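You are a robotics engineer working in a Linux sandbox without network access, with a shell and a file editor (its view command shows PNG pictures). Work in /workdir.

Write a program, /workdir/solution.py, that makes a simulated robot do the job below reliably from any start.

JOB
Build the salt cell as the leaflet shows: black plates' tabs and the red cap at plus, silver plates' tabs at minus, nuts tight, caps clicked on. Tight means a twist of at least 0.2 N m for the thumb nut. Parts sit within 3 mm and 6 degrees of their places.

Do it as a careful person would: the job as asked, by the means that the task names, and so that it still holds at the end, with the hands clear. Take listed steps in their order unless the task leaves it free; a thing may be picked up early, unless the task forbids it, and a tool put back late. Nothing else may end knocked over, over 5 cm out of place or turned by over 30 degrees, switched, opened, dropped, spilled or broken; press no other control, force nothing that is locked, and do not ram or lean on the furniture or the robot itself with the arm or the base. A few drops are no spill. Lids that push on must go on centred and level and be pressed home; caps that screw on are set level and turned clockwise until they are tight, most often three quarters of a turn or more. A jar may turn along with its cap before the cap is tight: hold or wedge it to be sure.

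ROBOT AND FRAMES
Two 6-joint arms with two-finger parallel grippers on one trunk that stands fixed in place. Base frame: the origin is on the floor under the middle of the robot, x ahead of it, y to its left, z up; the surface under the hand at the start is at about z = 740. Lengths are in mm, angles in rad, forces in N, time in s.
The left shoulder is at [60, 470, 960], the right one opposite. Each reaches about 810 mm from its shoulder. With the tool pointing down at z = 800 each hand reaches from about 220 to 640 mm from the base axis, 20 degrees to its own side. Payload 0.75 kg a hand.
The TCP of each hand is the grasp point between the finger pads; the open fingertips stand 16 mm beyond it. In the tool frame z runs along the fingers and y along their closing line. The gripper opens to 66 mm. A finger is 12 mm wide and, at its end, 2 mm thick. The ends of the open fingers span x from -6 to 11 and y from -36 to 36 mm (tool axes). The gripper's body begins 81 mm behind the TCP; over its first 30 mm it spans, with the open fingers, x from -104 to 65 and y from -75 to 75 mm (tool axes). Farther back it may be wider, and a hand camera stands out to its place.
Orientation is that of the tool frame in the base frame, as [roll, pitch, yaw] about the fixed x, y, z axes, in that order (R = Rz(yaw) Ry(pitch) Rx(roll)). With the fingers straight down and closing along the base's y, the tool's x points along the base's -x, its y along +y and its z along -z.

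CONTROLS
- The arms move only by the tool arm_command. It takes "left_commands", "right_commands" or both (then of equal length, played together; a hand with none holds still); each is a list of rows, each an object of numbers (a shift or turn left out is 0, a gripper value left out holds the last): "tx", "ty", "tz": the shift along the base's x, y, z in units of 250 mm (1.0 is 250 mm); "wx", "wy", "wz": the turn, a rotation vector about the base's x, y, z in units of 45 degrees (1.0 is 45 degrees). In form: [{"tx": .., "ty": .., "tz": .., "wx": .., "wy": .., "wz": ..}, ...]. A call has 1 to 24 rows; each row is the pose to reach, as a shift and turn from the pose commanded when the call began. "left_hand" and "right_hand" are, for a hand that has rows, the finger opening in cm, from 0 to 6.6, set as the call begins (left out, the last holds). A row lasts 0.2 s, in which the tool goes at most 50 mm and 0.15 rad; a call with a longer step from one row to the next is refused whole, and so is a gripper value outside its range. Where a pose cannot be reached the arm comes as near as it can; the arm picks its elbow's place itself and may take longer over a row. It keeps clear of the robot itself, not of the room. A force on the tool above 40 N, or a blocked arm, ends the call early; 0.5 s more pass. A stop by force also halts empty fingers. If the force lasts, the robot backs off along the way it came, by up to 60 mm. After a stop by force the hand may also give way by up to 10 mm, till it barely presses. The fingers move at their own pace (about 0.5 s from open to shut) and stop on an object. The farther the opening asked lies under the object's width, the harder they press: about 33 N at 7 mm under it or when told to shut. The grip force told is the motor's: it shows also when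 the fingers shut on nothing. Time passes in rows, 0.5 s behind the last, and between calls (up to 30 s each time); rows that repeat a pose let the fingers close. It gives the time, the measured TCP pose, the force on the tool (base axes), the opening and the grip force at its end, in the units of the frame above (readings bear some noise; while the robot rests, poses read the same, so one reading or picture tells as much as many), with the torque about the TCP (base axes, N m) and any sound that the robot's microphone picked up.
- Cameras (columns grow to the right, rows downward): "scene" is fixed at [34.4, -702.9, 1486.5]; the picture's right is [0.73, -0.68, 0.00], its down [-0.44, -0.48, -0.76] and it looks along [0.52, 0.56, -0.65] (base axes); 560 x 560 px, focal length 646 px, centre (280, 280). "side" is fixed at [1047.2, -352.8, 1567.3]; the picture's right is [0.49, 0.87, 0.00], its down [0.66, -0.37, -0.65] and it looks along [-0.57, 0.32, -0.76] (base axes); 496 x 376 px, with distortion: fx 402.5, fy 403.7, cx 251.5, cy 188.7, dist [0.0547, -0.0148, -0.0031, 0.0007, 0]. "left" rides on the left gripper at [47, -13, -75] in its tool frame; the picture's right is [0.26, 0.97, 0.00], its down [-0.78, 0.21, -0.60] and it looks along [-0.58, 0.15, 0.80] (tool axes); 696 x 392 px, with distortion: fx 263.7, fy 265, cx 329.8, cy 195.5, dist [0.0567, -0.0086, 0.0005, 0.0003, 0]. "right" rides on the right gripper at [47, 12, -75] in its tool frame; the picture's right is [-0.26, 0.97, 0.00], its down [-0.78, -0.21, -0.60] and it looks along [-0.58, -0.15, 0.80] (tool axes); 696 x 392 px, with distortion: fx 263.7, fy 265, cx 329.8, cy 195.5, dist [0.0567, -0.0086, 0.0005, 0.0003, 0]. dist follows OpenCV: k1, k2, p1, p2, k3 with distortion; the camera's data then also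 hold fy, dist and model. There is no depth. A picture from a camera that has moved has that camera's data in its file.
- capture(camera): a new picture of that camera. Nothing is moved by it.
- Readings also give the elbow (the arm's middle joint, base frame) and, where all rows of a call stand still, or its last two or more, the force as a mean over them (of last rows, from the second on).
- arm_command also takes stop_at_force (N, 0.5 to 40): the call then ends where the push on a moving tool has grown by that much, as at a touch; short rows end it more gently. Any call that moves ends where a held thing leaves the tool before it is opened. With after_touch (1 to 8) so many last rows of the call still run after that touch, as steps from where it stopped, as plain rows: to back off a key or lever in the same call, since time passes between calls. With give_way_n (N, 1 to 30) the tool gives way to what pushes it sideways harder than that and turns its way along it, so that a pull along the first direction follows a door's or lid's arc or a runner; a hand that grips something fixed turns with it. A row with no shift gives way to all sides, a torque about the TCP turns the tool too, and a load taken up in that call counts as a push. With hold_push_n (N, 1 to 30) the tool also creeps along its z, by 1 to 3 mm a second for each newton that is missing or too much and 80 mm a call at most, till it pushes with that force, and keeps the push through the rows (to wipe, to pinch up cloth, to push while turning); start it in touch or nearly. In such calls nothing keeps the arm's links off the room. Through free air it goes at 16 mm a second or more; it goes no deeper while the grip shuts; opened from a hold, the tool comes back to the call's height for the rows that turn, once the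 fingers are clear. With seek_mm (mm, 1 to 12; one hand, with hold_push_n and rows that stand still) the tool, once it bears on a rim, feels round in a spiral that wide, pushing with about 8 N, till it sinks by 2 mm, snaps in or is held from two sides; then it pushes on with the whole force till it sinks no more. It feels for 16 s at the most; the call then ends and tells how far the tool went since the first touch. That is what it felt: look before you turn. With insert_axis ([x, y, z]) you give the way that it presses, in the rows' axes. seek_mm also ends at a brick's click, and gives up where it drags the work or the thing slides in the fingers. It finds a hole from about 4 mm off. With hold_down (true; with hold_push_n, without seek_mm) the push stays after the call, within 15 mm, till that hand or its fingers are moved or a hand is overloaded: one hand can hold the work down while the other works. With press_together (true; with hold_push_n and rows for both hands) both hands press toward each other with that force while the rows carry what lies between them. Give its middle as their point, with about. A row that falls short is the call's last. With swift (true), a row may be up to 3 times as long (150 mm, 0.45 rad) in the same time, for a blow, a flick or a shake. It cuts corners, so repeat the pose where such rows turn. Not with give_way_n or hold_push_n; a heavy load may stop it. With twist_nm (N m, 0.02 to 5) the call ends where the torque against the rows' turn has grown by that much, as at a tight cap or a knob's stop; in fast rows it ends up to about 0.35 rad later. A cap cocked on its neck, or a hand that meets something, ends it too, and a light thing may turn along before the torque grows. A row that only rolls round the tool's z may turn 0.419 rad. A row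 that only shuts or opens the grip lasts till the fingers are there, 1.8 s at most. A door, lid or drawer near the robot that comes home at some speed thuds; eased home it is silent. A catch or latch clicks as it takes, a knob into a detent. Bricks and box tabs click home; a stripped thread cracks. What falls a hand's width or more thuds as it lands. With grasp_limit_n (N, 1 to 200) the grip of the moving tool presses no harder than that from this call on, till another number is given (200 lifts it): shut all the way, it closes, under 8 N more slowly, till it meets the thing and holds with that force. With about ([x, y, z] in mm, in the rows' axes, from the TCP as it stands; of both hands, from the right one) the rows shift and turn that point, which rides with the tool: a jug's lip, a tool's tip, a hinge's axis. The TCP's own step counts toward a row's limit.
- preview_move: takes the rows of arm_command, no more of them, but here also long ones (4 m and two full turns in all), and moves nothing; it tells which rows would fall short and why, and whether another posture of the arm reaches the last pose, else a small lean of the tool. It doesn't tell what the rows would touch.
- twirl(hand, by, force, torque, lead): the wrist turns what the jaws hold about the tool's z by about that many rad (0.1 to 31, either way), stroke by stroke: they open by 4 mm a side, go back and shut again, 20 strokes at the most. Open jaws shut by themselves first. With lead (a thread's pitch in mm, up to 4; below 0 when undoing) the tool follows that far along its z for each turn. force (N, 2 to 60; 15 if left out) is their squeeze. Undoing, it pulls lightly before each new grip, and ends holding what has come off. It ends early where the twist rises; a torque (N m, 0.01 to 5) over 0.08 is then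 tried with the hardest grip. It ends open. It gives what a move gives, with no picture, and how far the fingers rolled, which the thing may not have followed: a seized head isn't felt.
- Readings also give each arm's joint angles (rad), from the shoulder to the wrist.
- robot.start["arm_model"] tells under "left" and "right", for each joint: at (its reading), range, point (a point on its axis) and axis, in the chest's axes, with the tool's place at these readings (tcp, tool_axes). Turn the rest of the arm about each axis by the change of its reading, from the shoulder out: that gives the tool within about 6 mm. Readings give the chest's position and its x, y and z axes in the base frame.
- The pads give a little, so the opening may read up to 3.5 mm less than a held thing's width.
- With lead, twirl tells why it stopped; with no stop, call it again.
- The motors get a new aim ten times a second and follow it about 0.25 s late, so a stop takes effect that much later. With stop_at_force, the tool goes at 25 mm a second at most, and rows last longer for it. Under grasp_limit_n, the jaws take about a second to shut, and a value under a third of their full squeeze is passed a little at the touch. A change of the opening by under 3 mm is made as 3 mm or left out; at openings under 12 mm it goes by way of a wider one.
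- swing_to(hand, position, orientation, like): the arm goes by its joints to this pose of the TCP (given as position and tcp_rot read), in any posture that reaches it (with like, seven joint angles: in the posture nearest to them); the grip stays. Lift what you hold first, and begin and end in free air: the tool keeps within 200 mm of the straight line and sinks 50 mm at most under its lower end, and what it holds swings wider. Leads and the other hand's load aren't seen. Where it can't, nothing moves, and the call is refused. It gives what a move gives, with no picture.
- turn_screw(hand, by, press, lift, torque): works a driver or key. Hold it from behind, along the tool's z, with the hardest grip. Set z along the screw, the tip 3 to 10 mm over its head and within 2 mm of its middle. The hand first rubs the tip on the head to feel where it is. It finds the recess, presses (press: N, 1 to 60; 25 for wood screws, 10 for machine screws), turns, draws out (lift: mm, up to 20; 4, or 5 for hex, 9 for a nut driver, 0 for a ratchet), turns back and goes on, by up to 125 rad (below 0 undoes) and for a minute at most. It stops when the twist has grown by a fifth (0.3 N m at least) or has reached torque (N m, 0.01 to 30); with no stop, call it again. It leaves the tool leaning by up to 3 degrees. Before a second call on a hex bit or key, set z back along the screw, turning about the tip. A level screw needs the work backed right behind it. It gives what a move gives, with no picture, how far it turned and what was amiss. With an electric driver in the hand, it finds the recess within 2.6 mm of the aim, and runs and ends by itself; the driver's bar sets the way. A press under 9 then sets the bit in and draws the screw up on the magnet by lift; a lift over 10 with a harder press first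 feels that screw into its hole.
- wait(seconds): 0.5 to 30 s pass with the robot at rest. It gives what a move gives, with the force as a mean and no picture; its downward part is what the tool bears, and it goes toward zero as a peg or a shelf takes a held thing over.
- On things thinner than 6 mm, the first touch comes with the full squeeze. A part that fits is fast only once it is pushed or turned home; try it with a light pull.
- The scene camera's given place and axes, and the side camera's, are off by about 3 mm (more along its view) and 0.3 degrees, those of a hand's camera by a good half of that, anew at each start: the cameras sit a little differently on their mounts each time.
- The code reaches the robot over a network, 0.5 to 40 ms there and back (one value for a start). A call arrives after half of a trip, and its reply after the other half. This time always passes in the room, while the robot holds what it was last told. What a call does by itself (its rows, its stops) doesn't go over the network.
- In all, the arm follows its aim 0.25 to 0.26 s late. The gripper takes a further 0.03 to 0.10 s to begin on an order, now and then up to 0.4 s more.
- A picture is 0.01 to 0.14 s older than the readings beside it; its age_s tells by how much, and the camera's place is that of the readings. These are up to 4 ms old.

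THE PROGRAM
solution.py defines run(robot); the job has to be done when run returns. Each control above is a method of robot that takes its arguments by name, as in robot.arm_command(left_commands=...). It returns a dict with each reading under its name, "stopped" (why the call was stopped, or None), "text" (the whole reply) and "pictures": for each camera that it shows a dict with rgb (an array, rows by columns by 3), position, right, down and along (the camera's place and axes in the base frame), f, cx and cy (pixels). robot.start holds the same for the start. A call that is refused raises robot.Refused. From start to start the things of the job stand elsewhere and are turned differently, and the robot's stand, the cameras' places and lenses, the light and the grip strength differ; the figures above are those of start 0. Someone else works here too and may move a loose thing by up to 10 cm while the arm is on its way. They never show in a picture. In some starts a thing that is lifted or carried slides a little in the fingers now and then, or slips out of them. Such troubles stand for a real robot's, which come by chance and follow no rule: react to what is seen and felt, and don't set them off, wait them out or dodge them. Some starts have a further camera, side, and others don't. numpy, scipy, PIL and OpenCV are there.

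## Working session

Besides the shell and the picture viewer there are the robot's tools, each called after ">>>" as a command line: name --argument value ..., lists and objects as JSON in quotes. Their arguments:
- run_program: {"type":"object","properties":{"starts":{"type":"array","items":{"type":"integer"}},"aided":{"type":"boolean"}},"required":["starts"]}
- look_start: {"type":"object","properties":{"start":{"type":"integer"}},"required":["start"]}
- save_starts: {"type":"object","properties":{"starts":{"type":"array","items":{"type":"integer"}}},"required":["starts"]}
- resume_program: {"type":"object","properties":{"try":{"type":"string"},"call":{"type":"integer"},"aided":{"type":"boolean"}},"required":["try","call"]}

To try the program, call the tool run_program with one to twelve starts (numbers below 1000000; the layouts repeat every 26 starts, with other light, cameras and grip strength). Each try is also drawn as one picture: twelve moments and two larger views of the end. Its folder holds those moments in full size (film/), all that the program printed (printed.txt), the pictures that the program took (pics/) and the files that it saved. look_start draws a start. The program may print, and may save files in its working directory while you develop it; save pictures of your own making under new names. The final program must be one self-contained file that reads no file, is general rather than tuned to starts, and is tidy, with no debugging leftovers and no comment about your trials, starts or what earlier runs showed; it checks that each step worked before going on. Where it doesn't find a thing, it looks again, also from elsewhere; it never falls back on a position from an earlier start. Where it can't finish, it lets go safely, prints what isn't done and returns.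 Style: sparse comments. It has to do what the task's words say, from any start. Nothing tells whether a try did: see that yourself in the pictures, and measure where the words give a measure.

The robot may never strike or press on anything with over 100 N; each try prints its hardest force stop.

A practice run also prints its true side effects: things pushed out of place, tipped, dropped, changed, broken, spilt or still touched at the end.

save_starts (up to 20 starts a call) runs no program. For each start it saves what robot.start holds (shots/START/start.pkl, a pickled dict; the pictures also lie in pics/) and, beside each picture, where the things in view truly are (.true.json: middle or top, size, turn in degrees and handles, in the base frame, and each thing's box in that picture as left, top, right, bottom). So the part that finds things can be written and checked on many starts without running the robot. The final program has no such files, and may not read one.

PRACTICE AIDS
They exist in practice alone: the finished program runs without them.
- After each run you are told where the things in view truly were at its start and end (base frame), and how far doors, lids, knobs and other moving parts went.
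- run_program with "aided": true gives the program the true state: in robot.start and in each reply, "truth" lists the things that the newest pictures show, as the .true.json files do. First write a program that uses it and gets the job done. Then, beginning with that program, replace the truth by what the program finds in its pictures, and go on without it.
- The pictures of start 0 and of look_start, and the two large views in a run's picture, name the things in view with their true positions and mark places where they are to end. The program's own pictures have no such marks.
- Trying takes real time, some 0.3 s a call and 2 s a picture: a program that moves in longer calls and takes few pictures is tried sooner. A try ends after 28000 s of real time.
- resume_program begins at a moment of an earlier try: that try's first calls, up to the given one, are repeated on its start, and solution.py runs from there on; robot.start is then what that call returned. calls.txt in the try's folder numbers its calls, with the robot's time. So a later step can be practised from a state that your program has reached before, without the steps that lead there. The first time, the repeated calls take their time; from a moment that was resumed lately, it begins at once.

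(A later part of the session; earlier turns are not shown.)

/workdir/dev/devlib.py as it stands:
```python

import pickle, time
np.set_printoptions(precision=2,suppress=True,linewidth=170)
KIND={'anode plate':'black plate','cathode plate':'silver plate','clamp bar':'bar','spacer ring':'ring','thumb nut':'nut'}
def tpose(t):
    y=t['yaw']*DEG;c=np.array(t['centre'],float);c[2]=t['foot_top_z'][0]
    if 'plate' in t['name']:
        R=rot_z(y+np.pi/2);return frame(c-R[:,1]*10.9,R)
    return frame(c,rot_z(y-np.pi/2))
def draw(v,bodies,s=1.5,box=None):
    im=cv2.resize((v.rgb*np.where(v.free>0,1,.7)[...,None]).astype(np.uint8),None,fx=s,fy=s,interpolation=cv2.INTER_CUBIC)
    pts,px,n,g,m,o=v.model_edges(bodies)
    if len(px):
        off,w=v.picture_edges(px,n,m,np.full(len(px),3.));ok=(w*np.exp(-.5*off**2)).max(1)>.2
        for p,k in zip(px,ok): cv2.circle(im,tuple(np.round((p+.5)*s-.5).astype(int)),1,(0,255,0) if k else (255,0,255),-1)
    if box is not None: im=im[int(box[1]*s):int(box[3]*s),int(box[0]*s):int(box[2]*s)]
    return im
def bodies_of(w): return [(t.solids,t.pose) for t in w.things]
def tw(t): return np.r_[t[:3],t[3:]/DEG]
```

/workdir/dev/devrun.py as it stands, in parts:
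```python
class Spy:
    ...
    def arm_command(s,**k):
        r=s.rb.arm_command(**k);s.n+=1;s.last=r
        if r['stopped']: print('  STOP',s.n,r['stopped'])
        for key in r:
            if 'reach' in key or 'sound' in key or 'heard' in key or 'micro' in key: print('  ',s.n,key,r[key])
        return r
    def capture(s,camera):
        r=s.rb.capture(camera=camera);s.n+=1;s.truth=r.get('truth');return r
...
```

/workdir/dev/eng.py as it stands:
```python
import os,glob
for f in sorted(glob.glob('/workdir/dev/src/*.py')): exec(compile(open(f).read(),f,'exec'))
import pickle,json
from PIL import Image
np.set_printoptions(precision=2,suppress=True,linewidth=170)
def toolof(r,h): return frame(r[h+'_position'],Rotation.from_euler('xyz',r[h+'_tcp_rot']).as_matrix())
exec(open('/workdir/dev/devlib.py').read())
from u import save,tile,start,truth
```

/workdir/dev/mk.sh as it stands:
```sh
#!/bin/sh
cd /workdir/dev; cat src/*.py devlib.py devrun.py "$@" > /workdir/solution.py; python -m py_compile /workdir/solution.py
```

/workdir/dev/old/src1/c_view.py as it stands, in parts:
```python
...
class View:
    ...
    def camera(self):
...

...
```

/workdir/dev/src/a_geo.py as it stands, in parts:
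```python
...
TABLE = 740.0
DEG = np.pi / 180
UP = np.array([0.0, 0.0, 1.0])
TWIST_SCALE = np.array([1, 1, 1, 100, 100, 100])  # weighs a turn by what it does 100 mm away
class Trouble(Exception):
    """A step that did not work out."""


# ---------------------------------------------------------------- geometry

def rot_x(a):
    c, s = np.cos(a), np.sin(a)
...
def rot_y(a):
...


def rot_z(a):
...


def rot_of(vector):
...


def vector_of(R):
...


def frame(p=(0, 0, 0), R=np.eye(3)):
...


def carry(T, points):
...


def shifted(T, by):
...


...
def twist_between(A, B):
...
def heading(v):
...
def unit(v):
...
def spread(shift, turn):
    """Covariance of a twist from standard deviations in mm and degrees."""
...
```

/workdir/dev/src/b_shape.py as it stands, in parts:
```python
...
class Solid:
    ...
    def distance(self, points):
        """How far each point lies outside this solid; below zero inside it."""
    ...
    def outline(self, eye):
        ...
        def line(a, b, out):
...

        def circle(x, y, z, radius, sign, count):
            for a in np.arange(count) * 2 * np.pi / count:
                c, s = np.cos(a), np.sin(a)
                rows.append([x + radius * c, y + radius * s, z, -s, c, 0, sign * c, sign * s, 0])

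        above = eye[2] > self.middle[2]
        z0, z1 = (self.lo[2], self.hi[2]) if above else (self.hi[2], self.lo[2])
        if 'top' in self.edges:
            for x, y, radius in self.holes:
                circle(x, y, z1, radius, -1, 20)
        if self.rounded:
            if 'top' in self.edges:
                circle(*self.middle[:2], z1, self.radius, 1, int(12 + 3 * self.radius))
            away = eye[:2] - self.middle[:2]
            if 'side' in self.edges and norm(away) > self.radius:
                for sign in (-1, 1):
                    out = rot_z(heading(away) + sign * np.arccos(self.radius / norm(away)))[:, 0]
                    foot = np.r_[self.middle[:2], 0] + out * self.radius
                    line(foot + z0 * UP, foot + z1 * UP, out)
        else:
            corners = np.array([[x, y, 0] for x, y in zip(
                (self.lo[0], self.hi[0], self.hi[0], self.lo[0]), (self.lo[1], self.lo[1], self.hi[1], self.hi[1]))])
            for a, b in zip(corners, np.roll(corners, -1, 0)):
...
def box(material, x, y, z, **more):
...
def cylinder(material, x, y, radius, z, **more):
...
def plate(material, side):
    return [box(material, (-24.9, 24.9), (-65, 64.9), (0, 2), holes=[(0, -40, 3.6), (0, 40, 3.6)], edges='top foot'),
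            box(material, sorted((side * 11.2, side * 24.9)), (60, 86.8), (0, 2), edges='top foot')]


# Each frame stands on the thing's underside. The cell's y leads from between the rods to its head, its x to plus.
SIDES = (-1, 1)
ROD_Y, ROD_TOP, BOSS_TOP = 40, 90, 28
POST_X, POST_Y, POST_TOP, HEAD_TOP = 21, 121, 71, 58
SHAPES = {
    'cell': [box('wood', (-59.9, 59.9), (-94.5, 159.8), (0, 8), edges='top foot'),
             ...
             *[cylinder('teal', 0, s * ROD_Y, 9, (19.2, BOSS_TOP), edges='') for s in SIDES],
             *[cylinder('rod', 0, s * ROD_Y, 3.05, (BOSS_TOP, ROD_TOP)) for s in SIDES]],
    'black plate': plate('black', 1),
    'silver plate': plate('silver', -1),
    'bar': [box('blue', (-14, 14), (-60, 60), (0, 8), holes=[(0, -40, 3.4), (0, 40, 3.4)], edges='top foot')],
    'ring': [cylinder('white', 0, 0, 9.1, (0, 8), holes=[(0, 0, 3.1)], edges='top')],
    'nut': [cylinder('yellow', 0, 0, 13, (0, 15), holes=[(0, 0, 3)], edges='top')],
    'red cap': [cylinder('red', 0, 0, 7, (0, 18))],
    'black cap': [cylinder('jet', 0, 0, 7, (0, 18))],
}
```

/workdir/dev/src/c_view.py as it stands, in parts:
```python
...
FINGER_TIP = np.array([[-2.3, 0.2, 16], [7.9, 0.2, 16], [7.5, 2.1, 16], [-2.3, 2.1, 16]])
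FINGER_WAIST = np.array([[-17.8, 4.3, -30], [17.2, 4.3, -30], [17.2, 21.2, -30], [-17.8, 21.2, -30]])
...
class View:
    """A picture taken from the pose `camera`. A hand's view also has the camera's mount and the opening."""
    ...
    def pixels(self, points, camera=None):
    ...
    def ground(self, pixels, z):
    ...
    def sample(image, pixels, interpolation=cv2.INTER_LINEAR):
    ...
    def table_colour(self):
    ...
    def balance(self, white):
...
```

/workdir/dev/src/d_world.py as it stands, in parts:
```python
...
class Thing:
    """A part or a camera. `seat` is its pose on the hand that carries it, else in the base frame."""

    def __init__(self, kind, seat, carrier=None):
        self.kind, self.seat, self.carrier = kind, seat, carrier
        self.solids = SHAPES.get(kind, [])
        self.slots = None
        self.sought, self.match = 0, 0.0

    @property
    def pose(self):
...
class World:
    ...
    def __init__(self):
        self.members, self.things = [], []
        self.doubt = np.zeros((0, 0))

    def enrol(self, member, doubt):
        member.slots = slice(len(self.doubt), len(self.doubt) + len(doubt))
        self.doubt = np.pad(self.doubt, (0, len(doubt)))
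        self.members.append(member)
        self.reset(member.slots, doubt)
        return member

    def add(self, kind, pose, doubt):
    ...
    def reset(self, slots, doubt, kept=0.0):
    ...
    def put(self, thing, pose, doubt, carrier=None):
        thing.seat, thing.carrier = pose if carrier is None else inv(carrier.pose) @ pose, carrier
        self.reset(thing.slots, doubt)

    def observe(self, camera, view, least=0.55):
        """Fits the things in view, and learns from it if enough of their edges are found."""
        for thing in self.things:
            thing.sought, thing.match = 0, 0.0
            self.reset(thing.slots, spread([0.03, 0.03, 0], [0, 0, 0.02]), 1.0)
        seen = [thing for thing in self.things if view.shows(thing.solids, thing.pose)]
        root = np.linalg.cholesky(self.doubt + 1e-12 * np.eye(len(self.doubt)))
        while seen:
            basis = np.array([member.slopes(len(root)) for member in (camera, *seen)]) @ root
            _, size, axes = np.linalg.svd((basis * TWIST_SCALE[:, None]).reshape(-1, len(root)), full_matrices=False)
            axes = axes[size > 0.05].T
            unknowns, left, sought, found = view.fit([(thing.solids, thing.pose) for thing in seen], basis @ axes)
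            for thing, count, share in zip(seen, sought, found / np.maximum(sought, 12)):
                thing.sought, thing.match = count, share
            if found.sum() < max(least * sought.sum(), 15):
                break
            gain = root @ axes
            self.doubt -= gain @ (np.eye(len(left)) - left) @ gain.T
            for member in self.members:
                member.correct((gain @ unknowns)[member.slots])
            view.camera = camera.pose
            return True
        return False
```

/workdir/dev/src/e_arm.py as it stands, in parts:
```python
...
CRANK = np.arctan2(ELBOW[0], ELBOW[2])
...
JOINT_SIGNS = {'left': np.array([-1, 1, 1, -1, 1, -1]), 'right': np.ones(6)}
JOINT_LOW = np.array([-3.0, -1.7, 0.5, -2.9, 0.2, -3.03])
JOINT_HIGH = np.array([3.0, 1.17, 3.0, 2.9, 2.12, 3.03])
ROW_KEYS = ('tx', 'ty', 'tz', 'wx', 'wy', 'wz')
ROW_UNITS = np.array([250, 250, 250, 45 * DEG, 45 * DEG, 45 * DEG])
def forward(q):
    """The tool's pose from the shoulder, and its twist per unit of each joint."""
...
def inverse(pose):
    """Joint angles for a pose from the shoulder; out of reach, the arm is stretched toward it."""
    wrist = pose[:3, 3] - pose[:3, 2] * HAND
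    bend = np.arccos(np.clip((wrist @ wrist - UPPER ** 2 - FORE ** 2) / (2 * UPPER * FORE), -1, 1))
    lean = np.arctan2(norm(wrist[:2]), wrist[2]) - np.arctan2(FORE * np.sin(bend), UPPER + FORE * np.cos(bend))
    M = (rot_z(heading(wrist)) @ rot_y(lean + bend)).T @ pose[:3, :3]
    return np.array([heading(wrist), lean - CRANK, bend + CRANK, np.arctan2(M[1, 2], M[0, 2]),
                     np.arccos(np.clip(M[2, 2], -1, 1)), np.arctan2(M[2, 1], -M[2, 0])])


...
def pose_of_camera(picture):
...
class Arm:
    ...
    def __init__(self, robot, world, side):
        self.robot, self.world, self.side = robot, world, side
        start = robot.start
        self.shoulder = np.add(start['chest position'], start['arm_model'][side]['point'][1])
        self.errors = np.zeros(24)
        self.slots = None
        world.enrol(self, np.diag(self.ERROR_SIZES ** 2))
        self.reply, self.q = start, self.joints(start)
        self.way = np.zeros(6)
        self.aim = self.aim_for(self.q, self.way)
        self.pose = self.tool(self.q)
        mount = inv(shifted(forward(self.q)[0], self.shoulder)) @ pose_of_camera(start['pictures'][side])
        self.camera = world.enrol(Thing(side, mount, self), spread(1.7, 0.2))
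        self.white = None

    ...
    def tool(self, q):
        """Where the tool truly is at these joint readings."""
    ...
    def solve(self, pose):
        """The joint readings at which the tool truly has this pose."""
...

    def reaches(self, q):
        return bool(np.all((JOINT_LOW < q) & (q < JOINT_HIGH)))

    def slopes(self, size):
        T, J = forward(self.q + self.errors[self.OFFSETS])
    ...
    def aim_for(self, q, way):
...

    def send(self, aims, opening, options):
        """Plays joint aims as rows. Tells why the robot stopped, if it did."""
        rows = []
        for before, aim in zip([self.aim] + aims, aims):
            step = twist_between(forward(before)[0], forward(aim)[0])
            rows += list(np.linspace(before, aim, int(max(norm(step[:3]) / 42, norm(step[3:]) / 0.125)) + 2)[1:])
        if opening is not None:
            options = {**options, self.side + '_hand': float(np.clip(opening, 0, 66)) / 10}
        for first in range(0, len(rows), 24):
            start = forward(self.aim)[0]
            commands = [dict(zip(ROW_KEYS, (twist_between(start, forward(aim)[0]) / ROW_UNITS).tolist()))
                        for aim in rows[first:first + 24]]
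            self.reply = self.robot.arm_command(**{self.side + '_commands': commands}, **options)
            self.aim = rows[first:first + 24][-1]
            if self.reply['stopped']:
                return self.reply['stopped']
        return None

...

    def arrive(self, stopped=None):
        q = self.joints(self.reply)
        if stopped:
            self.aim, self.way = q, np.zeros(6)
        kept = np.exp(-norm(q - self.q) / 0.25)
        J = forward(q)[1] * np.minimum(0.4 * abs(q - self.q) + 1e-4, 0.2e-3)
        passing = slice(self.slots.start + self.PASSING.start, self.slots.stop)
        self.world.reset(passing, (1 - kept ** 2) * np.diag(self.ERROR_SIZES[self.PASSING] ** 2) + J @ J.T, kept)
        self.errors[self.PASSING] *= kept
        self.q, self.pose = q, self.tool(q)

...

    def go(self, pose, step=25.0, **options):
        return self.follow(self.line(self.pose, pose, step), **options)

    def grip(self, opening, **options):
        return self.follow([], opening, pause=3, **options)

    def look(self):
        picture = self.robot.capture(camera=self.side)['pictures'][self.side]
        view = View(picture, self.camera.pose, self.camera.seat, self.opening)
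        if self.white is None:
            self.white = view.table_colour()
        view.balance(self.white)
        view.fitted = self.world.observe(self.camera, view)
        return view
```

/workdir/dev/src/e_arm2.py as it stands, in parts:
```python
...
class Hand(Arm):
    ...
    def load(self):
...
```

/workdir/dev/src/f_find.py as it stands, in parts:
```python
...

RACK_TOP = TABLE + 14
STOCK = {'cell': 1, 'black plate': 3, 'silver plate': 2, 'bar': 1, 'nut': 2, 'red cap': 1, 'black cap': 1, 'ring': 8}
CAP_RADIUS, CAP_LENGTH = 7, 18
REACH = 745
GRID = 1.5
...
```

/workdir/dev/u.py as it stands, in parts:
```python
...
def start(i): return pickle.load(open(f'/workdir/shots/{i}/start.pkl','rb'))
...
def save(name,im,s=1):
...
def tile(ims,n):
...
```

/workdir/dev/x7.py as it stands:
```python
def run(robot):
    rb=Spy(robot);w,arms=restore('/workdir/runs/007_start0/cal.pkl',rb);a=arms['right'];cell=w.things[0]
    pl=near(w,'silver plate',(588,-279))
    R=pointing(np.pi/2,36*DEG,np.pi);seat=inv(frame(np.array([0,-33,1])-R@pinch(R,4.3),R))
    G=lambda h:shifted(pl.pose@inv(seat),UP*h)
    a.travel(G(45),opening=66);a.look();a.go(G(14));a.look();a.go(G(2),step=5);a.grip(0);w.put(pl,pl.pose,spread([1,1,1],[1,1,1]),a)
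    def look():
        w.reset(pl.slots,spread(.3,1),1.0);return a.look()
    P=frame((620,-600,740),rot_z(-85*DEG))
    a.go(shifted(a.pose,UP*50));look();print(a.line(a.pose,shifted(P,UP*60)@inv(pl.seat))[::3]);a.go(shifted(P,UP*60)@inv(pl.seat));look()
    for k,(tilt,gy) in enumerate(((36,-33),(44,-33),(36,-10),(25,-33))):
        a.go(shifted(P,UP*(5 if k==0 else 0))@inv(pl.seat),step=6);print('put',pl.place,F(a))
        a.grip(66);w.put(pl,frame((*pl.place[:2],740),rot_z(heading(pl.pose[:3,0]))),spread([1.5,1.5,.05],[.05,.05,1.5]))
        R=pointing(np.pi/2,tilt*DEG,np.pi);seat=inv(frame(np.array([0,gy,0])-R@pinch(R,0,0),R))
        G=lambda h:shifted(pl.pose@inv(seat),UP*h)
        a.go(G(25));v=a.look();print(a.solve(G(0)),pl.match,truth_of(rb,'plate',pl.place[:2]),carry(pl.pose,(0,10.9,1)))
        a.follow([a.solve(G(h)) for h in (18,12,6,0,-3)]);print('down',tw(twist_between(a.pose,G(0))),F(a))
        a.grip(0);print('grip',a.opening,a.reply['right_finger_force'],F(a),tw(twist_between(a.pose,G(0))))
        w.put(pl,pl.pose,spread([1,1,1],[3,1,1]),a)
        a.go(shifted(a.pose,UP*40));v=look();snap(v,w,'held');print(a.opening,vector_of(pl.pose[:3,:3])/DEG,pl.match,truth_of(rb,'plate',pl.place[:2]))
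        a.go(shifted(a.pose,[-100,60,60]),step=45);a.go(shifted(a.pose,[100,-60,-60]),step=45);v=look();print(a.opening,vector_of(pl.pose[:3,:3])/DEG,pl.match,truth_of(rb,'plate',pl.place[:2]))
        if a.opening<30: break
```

```bash
cd /workdir/dev; sed -i 's/P=frame((620,-600,740),rot_z(-85\*DEG))/P=frame((620,-630,740),rot_z(-142*DEG))/' x7.py; ./mk.sh xh.py xh2.py x7.py
```

```text
(no output)
```

>>> resume_program --try "007_start0" --call 20 --aided true

```text
start 0: the program ran to its end; ended at 110 s after 33 calls; force stops 0; side effects: none; picture: runs/017_start0/film.png
truly, at the start (base frame, mm): anode plate middle [658.0, 278.0, 755.0], turned 163.0 degrees; spacer ring middle [442.0, 304.0, 744.0], turned -94.0 degrees; spacer ring middle [468.0, -301.0, 744.0], turned 27.0 degrees; cathode plate middle [588.0, -279.0, 755.0], turned -172.0 degrees; spacer ring middle [323.0, -66.0, 744.0], turned 165.0 degrees; spacer ring middle [652.0, -59.0, 744.0], turned 40.0 degrees; anode plate middle [634.0, 201.0, 755.0], turned 163.0 degrees; spacer ring middle [562.0, 433.0, 744.0], turned 125.0 degrees; spacer ring middle [362.0, -323.0, 744.0], turned 5.0 degrees; cathode plate middle [599.0, -358.0, 755.0], turned -172.0 degrees; spacer ring middle [463.0, 146.0, 744.0], turned -97.0 degrees; spacer ring middle [359.0, -393.0, 744.0], turned 49.0 degrees; anode plate middle [611.0, 125.0, 755.0], turned 163.0 degrees; clamp bar middle [600.0, -439.0, 758.0], turned 8.0 degrees; thumb nut middle [425.0, -116.0, 747.0], turned -53.0 degrees; thumb nut middle [445.0, -197.0, 747.0], turned 143.0 degrees
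truly, at the end (base frame, mm): anode plate middle [658.0, 278.0, 755.0], turned 163.0 degrees; spacer ring middle [442.0, 304.0, 744.0], turned -94.0 degrees; spacer ring middle [468.0, -301.0, 744.0], turned 27.0 degrees; cathode plate middle [625.0, -639.0, 741.0], turned 129.0 degrees; spacer ring middle [323.0, -66.0, 744.0], turned 165.0 degrees; spacer ring middle [652.0, -59.0, 744.0], turned 40.0 degrees; anode plate middle [634.0, 201.0, 755.0], turned 163.0 degrees; spacer ring middle [562.0, 433.0, 744.0], turned 125.0 degrees; spacer ring middle [362.0, -323.0, 744.0], turned 5.0 degrees; cathode plate middle [599.0, -358.0, 755.0], turned -172.0 degrees; spacer ring middle [463.0, 146.0, 744.0], turned -97.0 degrees; spacer ring middle [359.0, -393.0, 744.0], turned 49.0 degrees; anode plate middle [611.0, 125.0, 755.0], turned 163.0 degrees; clamp bar middle [600.0, -439.0, 758.0], turned 8.0 degrees; thumb nut middle [425.0, -116.0, 747.0], turned -53.0 degrees; thumb nut middle [445.0, -197.0, 747.0], turned 143.0 degrees
[array([ 0.4 ,  0.51,  1.9 , -0.98,  0.27, -1.99]), array([ 0.29,  0.51,  1.9 , -1.05,  0.35, -1.82]), array([ 0.17,  0.53,  1.85, -1.02,  0.43, -1.76]), array([ 0.05,  0.58,  1.74, -0.94,  0.53, -1.74]), array([-0.06,  0.67,  1.57, -0.85,  0.66, -1.74])]
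put [ 619.37 -630.26  743.54] [-16.7   2.    9.3]
[-0.07  0.8   1.56 -1.    0.58 -1.59] 1.0 {'centre': [626.0, -640.0, 741.0], 'yaw': 128.0, 'tilt': 0, 'foot_top_z': [740.0, 742.0]} [ 626.97 -639.02  740.99]
down [-2.46  0.36 -0.99 -0.02  0.64 -0.29] [-12.7   2.4  12.5]
grip 49.0 33.2 [-8.9 -0.1 10.2] [-2.92  3.12 -0.93  0.33  0.9  -0.26]
49.0 [   0.92    0.95 -140.82] 0.9421758840514161 {'centre': [628.0, -640.0, 777.0], 'yaw': 129.0, 'tilt': 0, 'foot_top_z': [776.0, 778.0]}
49.0 [   0.26    1.49 -140.87] 0.9698187993417136 {'centre': [623.0, -642.0, 770.0], 'yaw': 129.0, 'tilt': 1, 'foot_top_z': [768.0, 772.0]}
put [ 619.51 -630.67  740.08] [-17.    0.6   9.9]
[-0.03  0.81  1.63 -1.36  0.61 -1.22] 1.0 {'centre': [625.0, -640.0, 741.0], 'yaw': 128.0, 'tilt': 0, 'foot_top_z': [740.0, 742.0]} [ 626.57 -638.92  741.  ]
down [-1.55  0.12 -0.56  0.12  0.31 -0.21] [-19.4   2.6  14.7]
grip 49.0 33.1 [-9.8  1.4 10.5] [-2.15  2.39 -0.64  0.44  0.45 -0.28]
  STOP 29 stopped in row 4 (right hand): the held thing left the tool; the commanded pose is now the measured one
0.0 [  -0.01   -0.15 -142.13] 0.008755823076256001 {'centre': [625.0, -639.0, 741.0], 'yaw': 129.0, 'tilt': 0, 'foot_top_z': [740.0, 742.0]}
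0.0 [   2.52   -1.92 -141.78] 0.28316856472341273 {'centre': [625.0, -639.0, 741.0], 'yaw': 129.0, 'tilt': 0, 'foot_top_z': [740.0, 742.0]}
```

```bash
cd /workdir/dev; cat u.py | head -40; cat lay.py | head -40; python - <<'E'
from eng import *
s=start(0);p=s['pictures']['side'];v=View(p,pose_of_camera(p))
for z in (833,800,740): print(z,v.ground([[10,108],[60,168],[372,62],[372,48],[330,10],[200,108]],z).round())
print(s['arm_model']['right'])
d=pickle.load(open('det.pkl','rb'));print(type(d),len(d),d[0] if not isinstance(d,dict) else list(d.items())[0])
E
```

```text
import numpy as np,cv2,pickle,json,glob
from PIL import Image
from scipy.spatial.transform import Rotation as Rot
np.set_printoptions(precision=2,suppress=True,linewidth=170)
def K(p): return np.array([[p['f'],0,p['cx']],[0,p.get('fy',p['f']),p['cy']],[0,0,1.]])
def D(p): return np.array(p.get('dist',np.zeros(5)),float)
def CR(p): return Rot.from_matrix(np.array([p['right'],p['down'],p['along']]).T).as_matrix()
def proj(p,X,R=None,c=None):
    R=CR(p) if R is None else R; c=np.array(p['position']) if c is None else c
    Y=(np.atleast_2d(X)-c)@R
    return cv2.projectPoints(Y.astype(float),np.zeros(3),np.zeros(3),K(p),D(p))[0][:,0]
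def back(p,uv,z,R=None,c=None):
    R=CR(p) if R is None else R; c=np.array(p['position']) if c is None else c
    n=cv2.undistortPoints(np.array(uv,float).reshape(-1,1,2),K(p),D(p))[:,0]
    d=np.c_[n,np.ones(len(n))]@R.T
    return c+d*((z-c[2])/d[:,2])[:,None]
def start(i): return pickle.load(open(f'/workdir/shots/{i}/start.pkl','rb'))
def truth(i):
    th={}
    for f in glob.glob(f'/workdir/shots/{i}/pics/*.true.json'):
        for t in json.load(open(f))['things']: th[(t['name'],tuple(t['centre']))]=t
    return list(th.values())
def save(name,im,s=1):
    if s!=1: im=cv2.resize(im,None,fx=s,fy=s,interpolation=cv2.INTER_CUBIC)
    Image.fromarray(im).save(f'/workdir/v/{name}.png')
def tile(ims,n):
    h=max(i.shape[0] for i in ims); w=max(i.shape[1] for i in ims)
    ims=[np.pad(i,((0,h-i.shape[0]),(0,w-i.shape[1]),(0,0))) for i in ims]
    while len(ims)%n: ims.append(np.zeros_like(ims[0]))
    return np.vstack([np.hstack(ims[j:j+n]) for j in range(0,len(ims),n)])
import json,glob
for i in range(26):
    th={}
    for f in glob.glob(f'shots/{i}/pics/*.true.json'):
        for t in json.load(open(f))['things']:
            th[(t['name'],tuple(t['centre']))]=t
    out={}
    for (n,c),t in sorted(th.items()):
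        out.setdefault(n,[]).append((int(c[0]),int(c[1]))+((int(t['yaw']),) if 'plate' in n or 'bar' in n else ())+(('T',t['tilt']) if t['tilt'] else ()))
    print(i,{k.split()[0]:v for k,v in out.items()})
print(th)
833 [[ -93. -494.  833.]
 [ 210. -426.  833.]
 [ 225.  555.  833.]
 [ 161.  609.  833.]
 [-122.  644.  833.]
 [ 163.  -25.  833.]]
800 [[-144. -500.  800.]
 [ 172. -430.  800.]
 [ 188.  596.  800.]
 [ 121.  652.  800.]
 [-175.  689.  800.]
 [ 123.  -10.  800.]]
740 [[-237. -512.  740.]
 [ 104. -436.  740.]
 [ 121.  670.  740.]
 [  49.  731.  740.]
 [-270.  771.  740.]
 [  51.   16.  740.]]
{'at': [1.04737, 0.20769, 0.0, 1.26833, -0.00052, 1.67674, 1.04475], 'range': [[-3.05433, 3.05433], [-1.81514, 1.22173], [0.0, 0.0], [0.03491, 3.10669], [-3.05433, 3.05433], [-1.8326, 2.19911], [-3.05433, 3.05433]], 'point': [[60.0, -470.0, -48.1], [60.0, -470.0, 0.0], [60.0, -470.0, 0.0], [120.1, -365.9, 281.3], [219.6, -193.5, 300.2], [269.3, -107.3, 309.7], [268.8, -108.3, 204.9]], 'axis': [[0.0, 0.0, 1.0], [-0.8661, 0.4999, 0.0], [0.0, 0.0, 0.0], [-0.8661, 0.4999, 0.0], [0.4976, 0.8622, 0.0947], [-0.8661, 0.4999, -0.0005], [-0.0052, -0.0098, -0.9999]], 'slides': [False, False, False, False, False, False, False], 'tcp': [268.4, -109.3, 109.9], 'tool_axes': [[-1.0, -0.0017, 0.0044], [-0.0018, 1.0, -0.0098], [-0.0044, -0.0098, -0.9999]]}
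<class 'dict'> 208 ((0, 'cell'), array([[   0.59,    0.97,   -1.  ,  547.88,  -95.56,   -0.05],
       [   0.42,    0.34,   -1.  ,  547.77, -124.78,    0.24],
       [   0.41,    0.27,   -1.  ,  548.27,  -66.35,  179.62],
       [   0.33,    0.25,   -1.  ,  571.79,   13.59,  145.68]]))
```

```bash
cd /workdir/dev; cat > t15.py <<'E'
from eng import *
from scipy.optimize import least_squares
# cap profile from the close-ups
ims=[]
for i in (9,10,11,12):
    p,cam,mount,white=pickle.load(open('/workdir/runs/007_start0/cap%d.pkl'%i,'rb'))
    v=View(p,cam,mount,66);v.balance(white)
    c=np.array([424,-12,748.]) if i<12 else np.array([302,35,748.])
    g=np.arange(-22,22,.125);X,Y=np.meshgrid(g,g[::-1]);R=rot_z(57*DEG if i<12 else 0)
    P=c+np.stack([X,Y,0*X],-1)@R.T
    im=v.sample(v.rgb,v.pixels(P)).clip(0,255).astype(np.uint8).copy()
    for k in range(-20,21,5):
        j=int((k+22)*8);im[j,::4]=im[::4,j]=(0,255,255)
    ims.append(im);print(cam[:3,3]-c)
save('a',tile(ims,4))
E
python t15.py
```

```text
[-20.1   -9.85 123.51]
[-41.1  -46.43 106.4 ]
[-20.19   9.68 122.55]
[-18.54 -10.63 120.79]
```

View /workdir/v/a.png

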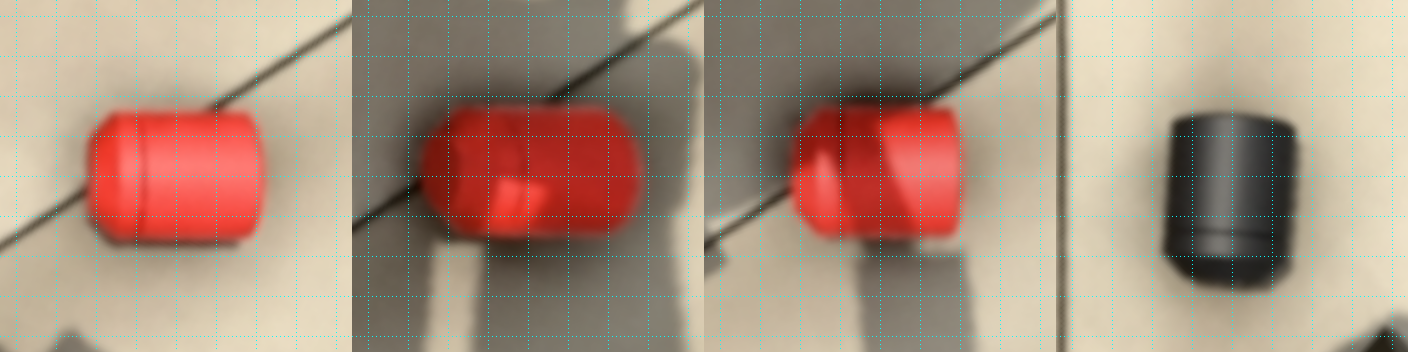

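```bash
cd /workdir/dev; mkdir -p old/src2; cp src/*.py old/src2/; python - <<'E'
s=open('src/b_shape.py').read()
s=s.replace('''        def circle(x, y, z, radius, sign, count):
            for a in np.arange(count) * 2 * np.pi / count:
                c, s = np.cos(a), np.sin(a)
                rows.append([x + radius * c, y + radius * s, z, -s, c, 0, sign * c, sign * s, 0])
''','''        def circle(x, y, z, radius, sign, count, axial=0):
            for a in np.arange(count) * 2 * np.pi / count:
                c, s = np.cos(a), np.sin(a)
                rows.append([x + radius * c, y + radius * s, z, -s, c, 0, sign * c, sign * s, axial])
''')
s=s.replace('''            away = eye[:2] - self.middle[:2]
''','''            for name, z, axial in (('mouth', self.lo[2], -1), ('crown', self.hi[2], 1)):
                if name in self.edges:
                    circle(*self.middle[:2], z, self.radius, 1, int(12 + 3 * self.radius), axial)
            away = eye[:2] - self.middle[:2]
''')
s=s.replace('''# Each frame stands''','''def cap(material):
    return [cylinder(material, 0, 0, CAP_RADIUS, (0, 16.2), edges='side mouth'),
            cylinder(material, 0, 0, 7.5, (16.2, 17.5), edges='side'),
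            cylinder(material, 0, 0, 6.5, (17.5, 18.8), edges='side'),
            cylinder(material, 0, 0, 5.4, (18.8, CAP_LENGTH), edges='side crown')]


# Each frame stands''')
s=s.replace('''SHAPES = {''','''CAP_RADIUS, CAP_LENGTH = 8, 20.1
RACK_TOP, RACK_PITCH = 14, 80
SHAPES = {''')
s=s.replace("(BOSS_TOP, ROD_TOP)) for","(BOSS_TOP, ROD_TOP - 0.8)) for")
s=s.replace("(0, -40, 3.6), (0, 40, 3.6)","(0, -40, 3.7), (0, 40, 3.7)").replace("(0, -40, 3.4), (0, 40, 3.4)","(0, -40, 3.6), (0, 40, 3.6)")
s=s.replace("9.1, (0, 8), holes=[(0, 0, 3.1)]","9.0, (0, 8), holes=[(0, 0, 3.5)]").replace("holes=[(0, 0, 3)]","holes=[(0, 0, 3.1)]")
s=s.replace("""    'red cap': [cylinder('red', 0, 0, 7, (0, 18))],
    'black cap': [cylinder('jet', 0, 0, 7, (0, 18))],
""","""    'red cap': cap('red'),
    'black cap': cap('jet'),
    'rack': [box('wood', (-117, 117), (-56, 56), (0, 5), edges=''),
             *[box('wood', (-117, 117), sorted((s * 48, s * 56)), (0, RACK_TOP - 0.1), edges='') for s in SIDES]],
""")
open('src/b_shape.py','w').write(s)

s=open('src/d_world.py').read()
s=s.replace('''    """A part or a camera. `seat` is its pose on the hand that carries it, else in the base frame."""''','''    """A part or a camera. `seat` is its pose on the hand or the cell that carries it, else in the base frame."""''')
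s=s.replace('''        self.slots = None
        self.sought''','''        self.low = np.min([solid.lo for solid in self.solids] or [0 * UP], 0)
        self.high = np.max([solid.hi for solid in self.solids] or [0 * UP], 0)
        self.slots = None
        self.sought''')
s=s.replace('''        thing.seat, thing.carrier = pose if carrier is None else inv(carrier.pose) @ pose, carrier
        self.reset(thing.slots, doubt)
''','''        thing.seat, thing.carrier = pose if carrier is None else inv(carrier.pose) @ pose, carrier
        self.blur(thing, doubt, 0.0)

    def blur(self, thing, doubt, kept=1.0):
        """Adds a doubt that is given in the thing's own axes."""
        turn = np.kron(np.eye(2), thing.seat[:3, :3])
        self.reset(thing.slots, turn @ doubt @ turn.T, kept)
''')
s=s.replace('''            self.reset(thing.slots, spread([0.03, 0.03, 0], [0, 0, 0.02]), 1.0)
''','''            self.blur(thing, spread([0.03, 0.03, 0], [0, 0, 0.02]))
''')
open('src/d_world.py','w').write(s)

s=open('src/f_find.py').read()
s=s.replace("RACK_TOP = TABLE + 14\n","").replace("CAP_RADIUS, CAP_LENGTH = 7, 18\n","")
open('src/f_find.py','w').write(s)

s=open('src/a_geo.py').read()
s=s.replace('''    """A step that did not work out."""
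''','''    """A step that did not work out."""


class Lost(Trouble):
    """A part is not where it was thought to be."""
''')
open('src/a_geo.py','w').write(s)

s=open('src/e_arm.py').read()
s=s.replace('''    M = (rot_z(heading(wrist)) @ rot_y(lean + bend)).T @ pose[:3, :3]
    return np.array([heading(wrist), lean - CRANK, bend + CRANK, np.arctan2(M[1, 2], M[0, 2]),
                     np.arccos(np.clip(M[2, 2], -1, 1)), np.arctan2(M[2, 1], -M[2, 0])])
''','''    return with_wrist([heading(wrist), lean - CRANK, bend + CRANK], pose[:3, :3])


def with_wrist(q, R):
    """The first three of these joints, and a wrist that gives the tool the axes R."""
    M = (rot_z(q[0]) @ rot_y(q[1] + q[2])).T @ R
    return np.array([*q[:3], np.arctan2(M[1, 2], M[0, 2]), np.arccos(np.clip(M[2, 2], -1, 1)), np.arctan2(M[2, 1], -M[2, 0])])


def reachable(q):
    return bool(np.all((JOINT_LOW < q) & (q < JOINT_HIGH)))
''')
s=s.replace('''    def reaches(self, q):
        return bool(np.all((JOINT_LOW < q) & (q < JOINT_HIGH)))

''','')
s=s.replace("JOINT_LOW = np.array([-3.0, -1.7, 0.5, -2.9, 0.2, -3.03])\nJOINT_HIGH = np.array([3.0, 1.17, 3.0, 2.9, 2.12, 3.03])","JOINT_LOW = np.array([-3.0, -1.7, 0.5, -2.95, 0.15, -2.97])\nJOINT_HIGH = np.array([3.0, 1.17, 3.0, 2.95, 2.15, 2.97])")
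a=s.index('    def send(');b=s.index('    def arrive(')
s=s[:a]+'''    def send(self, aims, opening=None, **options):
        """Plays joint aims as rows. Tells why the robot stopped, if it did."""
        rows = []
        for before, aim in zip([self.aim] + aims, aims):
            step = twist_between(forward(before)[0], forward(aim)[0])
            rows += list(np.linspace(before, aim, int(max(norm(step[:3]) / 47, norm(step[3:]) / 0.14)) + 2)[1:])
        if opening is not None:
            options[self.side + '_hand'] = float(np.clip(opening, 0, 66)) / 10
        for first in range(0, len(rows), 24):
            start = forward(self.aim)[0]
            commands = [dict(zip(ROW_KEYS, (twist_between(start, forward(aim)[0]) / ROW_UNITS).tolist()))
                        for aim in rows[first:first + 24]]
            self.reply = self.robot.arm_command(**{self.side + '_commands': commands}, **options)
            self.aim = rows[first:first + 24][-1]
            stopped = self.reply['stopped'] or next((key for key in self.reply if 'out of reach' in key), None)
            if stopped:
                return stopped
        return None

    def follow(self, path, opening=None, pause=0, touch=False, **options):
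        """Leads the joints along a path, after `pause` rows for the fingers. Without a touch it learns from its miss."""
        aims, q, way = [self.aim] * pause, self.q, self.way
        for number, target in enumerate(path):
            moves = ((target - q) * way > 0) | (abs(target - q) > self.SLACK)
            way = np.where(moves, np.sign(target - q), way)
            if number == 0 and (way != self.way).any():
                aims.append(self.aim_for(q, way))
            q = np.where(moves, target, q)
            aims.append(self.aim_for(q, way))
        stopped = self.send(aims + aims[-1:], opening, **options)
        self.way = way
        self.arrive(stopped)
        if len(path) and not (stopped or touch):
            miss = norm(forward(q)[1] @ (self.q - q) * TWIST_SCALE)
            self.aim = self.aim + (self.q - q) * (0.2 if miss < 7 else 0.7)
        return stopped

'''+s[b:]
s=s.replace('''    def go(self, pose, step=25.0, **options):
        return self.follow(self.line(self.pose, pose, step), **options)

    def grip(self, opening, **options):
        return self.follow([], opening, pause=3, **options)

''','')
s=s[:s.index('    def look(')]+'''    def capture(self):
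        picture = self.robot.capture(camera=self.side)['pictures'][self.side]
        view = View(picture, self.camera.pose, self.camera.seat, self.opening)
        if self.white is None:
            self.white = view.table_colour()
        view.balance(self.white)
        return view
'''
open('src/e_arm.py','w').write(s)
E
cat > src/e_arm2.py <<'E'


# ---------------------------------------------------------------- moving clear of things

def shell(x, y, z, step):
    """Points on the faces of a box."""
    grid = np.stack(np.meshgrid(*[np.linspace(a, b, int((b - a) / step) + 2) for a, b in (x, y, z)], indexing='ij'), -1)
    skin = np.ones(grid.shape[:3], bool)
    skin[1:-1, 1:-1, 1:-1] = False
    return grid[skin]


HOUSING = np.concatenate([shell((-36, 28), (-75, 75), (-112, -72), 11), shell((-105, -36), (-23, 23), (-138, -90), 11),
                          shell((28, 64), (0, 24), (-94, -68), 11), shell((-30, 30), (-35, 35), (-215, -112), 18)])
FINGER = np.concatenate([*np.linspace(FINGER_TIP, FINGER_WAIST, 11),
                         shell((-20, 20), (4, 24), (-48, -30), 9), shell((-26, 28), (2, 42), (-72, -48), 11)])
PLINTH = box('jet', (-300, 170), (-800, 800), (TABLE, 845))
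LEAFLET_BEHIND, LEAFLET_SIDE, LEAFLET_LEAN = 125, 330, 0.25  # the room behind the cell that is left to the leaflet
HOVER = 32


class Hand(Arm):
    """An arm that plans its way among the known things."""

    @property
    def load(self):
        return next((thing for thing in self.world.things if thing.carrier is self), None)

    def outer_points(self, poses, opening, load=None):
        """Points on the hand, and on a load, for each tool pose."""
        parts = [HOUSING * [1, -np.sign(self.shoulder[1]), 1]]
        parts += [(FINGER + [0, opening / 2, 0]) * [1, side, 1] for side in SIDES]
        if load is not None:
            parts += [carry(load.seat, shell(*zip(solid.lo, solid.hi), 9)) for solid in load.solids]
        poses = np.asarray(poses)
        return np.concatenate(parts) @ poses[:, :3, :3].transpose(0, 2, 1) + poses[:, None, :3, 3]

    def room(self, poses, opening, load=None, spare=()):
        """For each tool pose, the gap between the hand and the nearest thing, up to 25 mm."""
        points = self.outer_points(poses, opening, load)
        gaps = np.minimum(points[..., 2] - TABLE, PLINTH.distance(points))
        gaps[:, len(HOUSING):] += 10 * (load is None)  # fingers may come down to the table
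        for thing in self.world.things:
            if not isinstance(thing.carrier, Arm) and thing not in spare:
                corners = carry(thing.pose, shell(*zip(thing.low, thing.high), np.inf))
                near = np.all((points > corners.min(0) - 28) & (points < corners.max(0) + 28), -1)
                if near.any():
                    local = carry(inv(thing.pose), points[near])
                    gaps[near] = np.min([gaps[near]] + [solid.distance(local) for solid in thing.solids], 0)
        gaps[:, :len(HOUSING)] -= 3
        return np.minimum(gaps.min(1), 25)

    def strain(self, pose):
        """How awkward a tool pose is for the joints; infinite where they cannot take it."""
        q = self.solve(pose)
        over = [(1.2 - q[2]) / 0.3, (0.6 - q[4]) / 0.2, (abs(q[3]) - 2.0) / 0.4, (abs(q[5]) - 2.6) / 0.15, (q[1] - 1.0) / 0.1]
        return np.sum(np.maximum(over, 0) ** 2) if reachable(q) else np.inf

    def ascent(self, pose, height, pull):
        """Joint path from a pose: straight up at first, then on to a height, drawn in toward the shoulder."""
        inward = unit((self.shoulder - pose[:3, 3]) * [1, 1, 0])
        rise = max(height - pose[2, 3], 0)
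        knee = shifted(pose, min(rise, 25) * UP)
        for more in range(0, 100, 5):
            top = shifted(pose, rise * UP + (pull + more) * inward)
            if self.solve(top)[2] > 0.7:
                break
        return [self.solve(pose)] + self.line(pose, knee, 30)[:bool(rise)] + self.line(knee, top, 40)[:9 * (rise > 25 or pull + more > 0)]

    def crossings(self, a, b):
        """Joint paths from a to b. Those that keep a load level come first."""
        A, B = forward(a)[0], forward(b)[0]
        shift = norm((A - B)[:3, 3])
        if self.load:
            change = B[:3, :3] @ A[:3, :3].T
            yaw = np.arctan2(change[1, 0] - change[0, 1], change[0, 0] + change[1, 1])
            rest = vector_of(rot_z(-yaw) @ change)
            for turn in (yaw, yaw - np.copysign(2 * np.pi, yaw)):
                shares = np.linspace(0, 1, int(max(shift / 38, np.hypot(turn, norm(rest)) / 0.13)) + 2)
                yield [with_wrist(a + (b - a) * k, rot_z(turn * k) @ rot_of(rest * k) @ A[:3, :3]) for k in shares]
        yield list(np.linspace(a, b, int(max(shift / 42, abs(b - a).max() / 0.13)) + 2))

    def passes(self, path, opening, gap):
        path = np.array(path)
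        if not reachable(path[1:-1]) or len(path) > 1 and abs(np.diff(path, axis=0)).max() > 0.6:
            return False
        poses = [self.tool(q) for q in np.r_[path, (path[1:] + path[:-1]) / 2]]
        return self.room(poses, opening, self.load).min() >= gap

    def spares_leaflet(self, path, opening):
        cell = self.world.cell
        if cell is None:
            return True
        x, y, z = (self.outer_points([self.tool(q) for q in path], opening, self.load) - cell.place).T
        return not np.any((abs(y) < LEAFLET_SIDE) & (x > LEAFLET_BEHIND + LEAFLET_LEAN * z))

    def route(self, goal, opening):
        """Joint path up, across and down to a pose, or None."""
        needed = np.minimum(self.room([self.pose, goal], opening, self.load) - 1.5, 6)
        for choice in range(3):
            for pull, height in [(pull, height) for pull in (0, 60, 130) for height in (0, 800, 835, 870, 910, 960)]:
                up, down = self.ascent(self.pose, height, pull), self.ascent(goal, height, pull)
                for across in list(self.crossings(up[-1], down[-1]))[choice:choice + 1]:
                    if (self.passes(across, opening, 16 if len(across) > 2 else min(needed)) and self.spares_leaflet(across, opening)
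                            and self.passes(up, opening, needed[0]) and self.passes(down, opening, needed[1])):
                        return up[1:] + across[1:] + down[-2::-1]
        return None

    def move(self, path, opening=None, **options):
        """Follows a path and notices a load that is gone."""
        stopped = self.follow(path, opening, **options)
        load = self.load
        if load and opening is None and (self.opening < GRIP_WIDTH[load.kind] - 7 or 'left the tool' in (stopped or '')):
            raise Lost(f'the {load.kind} slipped out of the fingers', load)
        return stopped

    def go(self, pose, step=25.0, **options):
        path = self.line(self.pose, pose, step)
        if not reachable(np.array(path[-1])):
            raise Trouble('out of reach')
        return self.move(path, **options)

    def travel(self, goal, opening=None):
        for _ in range(3):
            path = self.route(goal, max(self.opening, opening or 0)) if reachable(self.solve(goal)) else None
            if path is None:
                raise Trouble('no clear way')
            if not self.move(path, opening):
                return
        raise Trouble('the arm is held up')

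    def grip(self, opening):
        self.follow([], opening, pause=2)

    def look(self):
        """Takes a picture and learns from it. A load that has slid in the fingers is sought more widely."""
        view, load = self.capture(), self.load
        if load:
            self.world.blur(load, spread(0.25, np.multiply(0.4, TURNABLE[load.kind])))
        self.world.observe(self.camera, view)
        if load and load.match < 0.6:
            self.world.blur(load, spread(3, np.multiply(5, TURNABLE[load.kind])))
            self.world.observe(self.camera, view)
        return view
E
python - <<'E'
s=open('/workdir/dev/src/d_world.py').read()
s=s.replace('''        self.doubt = np.zeros((0, 0))
''','''        self.doubt = np.zeros((0, 0))

    @property
    def cell(self):
        return next((thing for thing in self.things if thing.kind == 'cell'), None)

    def loose(self, kind):
        return [thing for thing in self.things if thing.kind == kind and thing.carrier is None]
''',1)
open('/workdir/dev/src/d_world.py','w').write(s)
E
```

```text
(no output)
```

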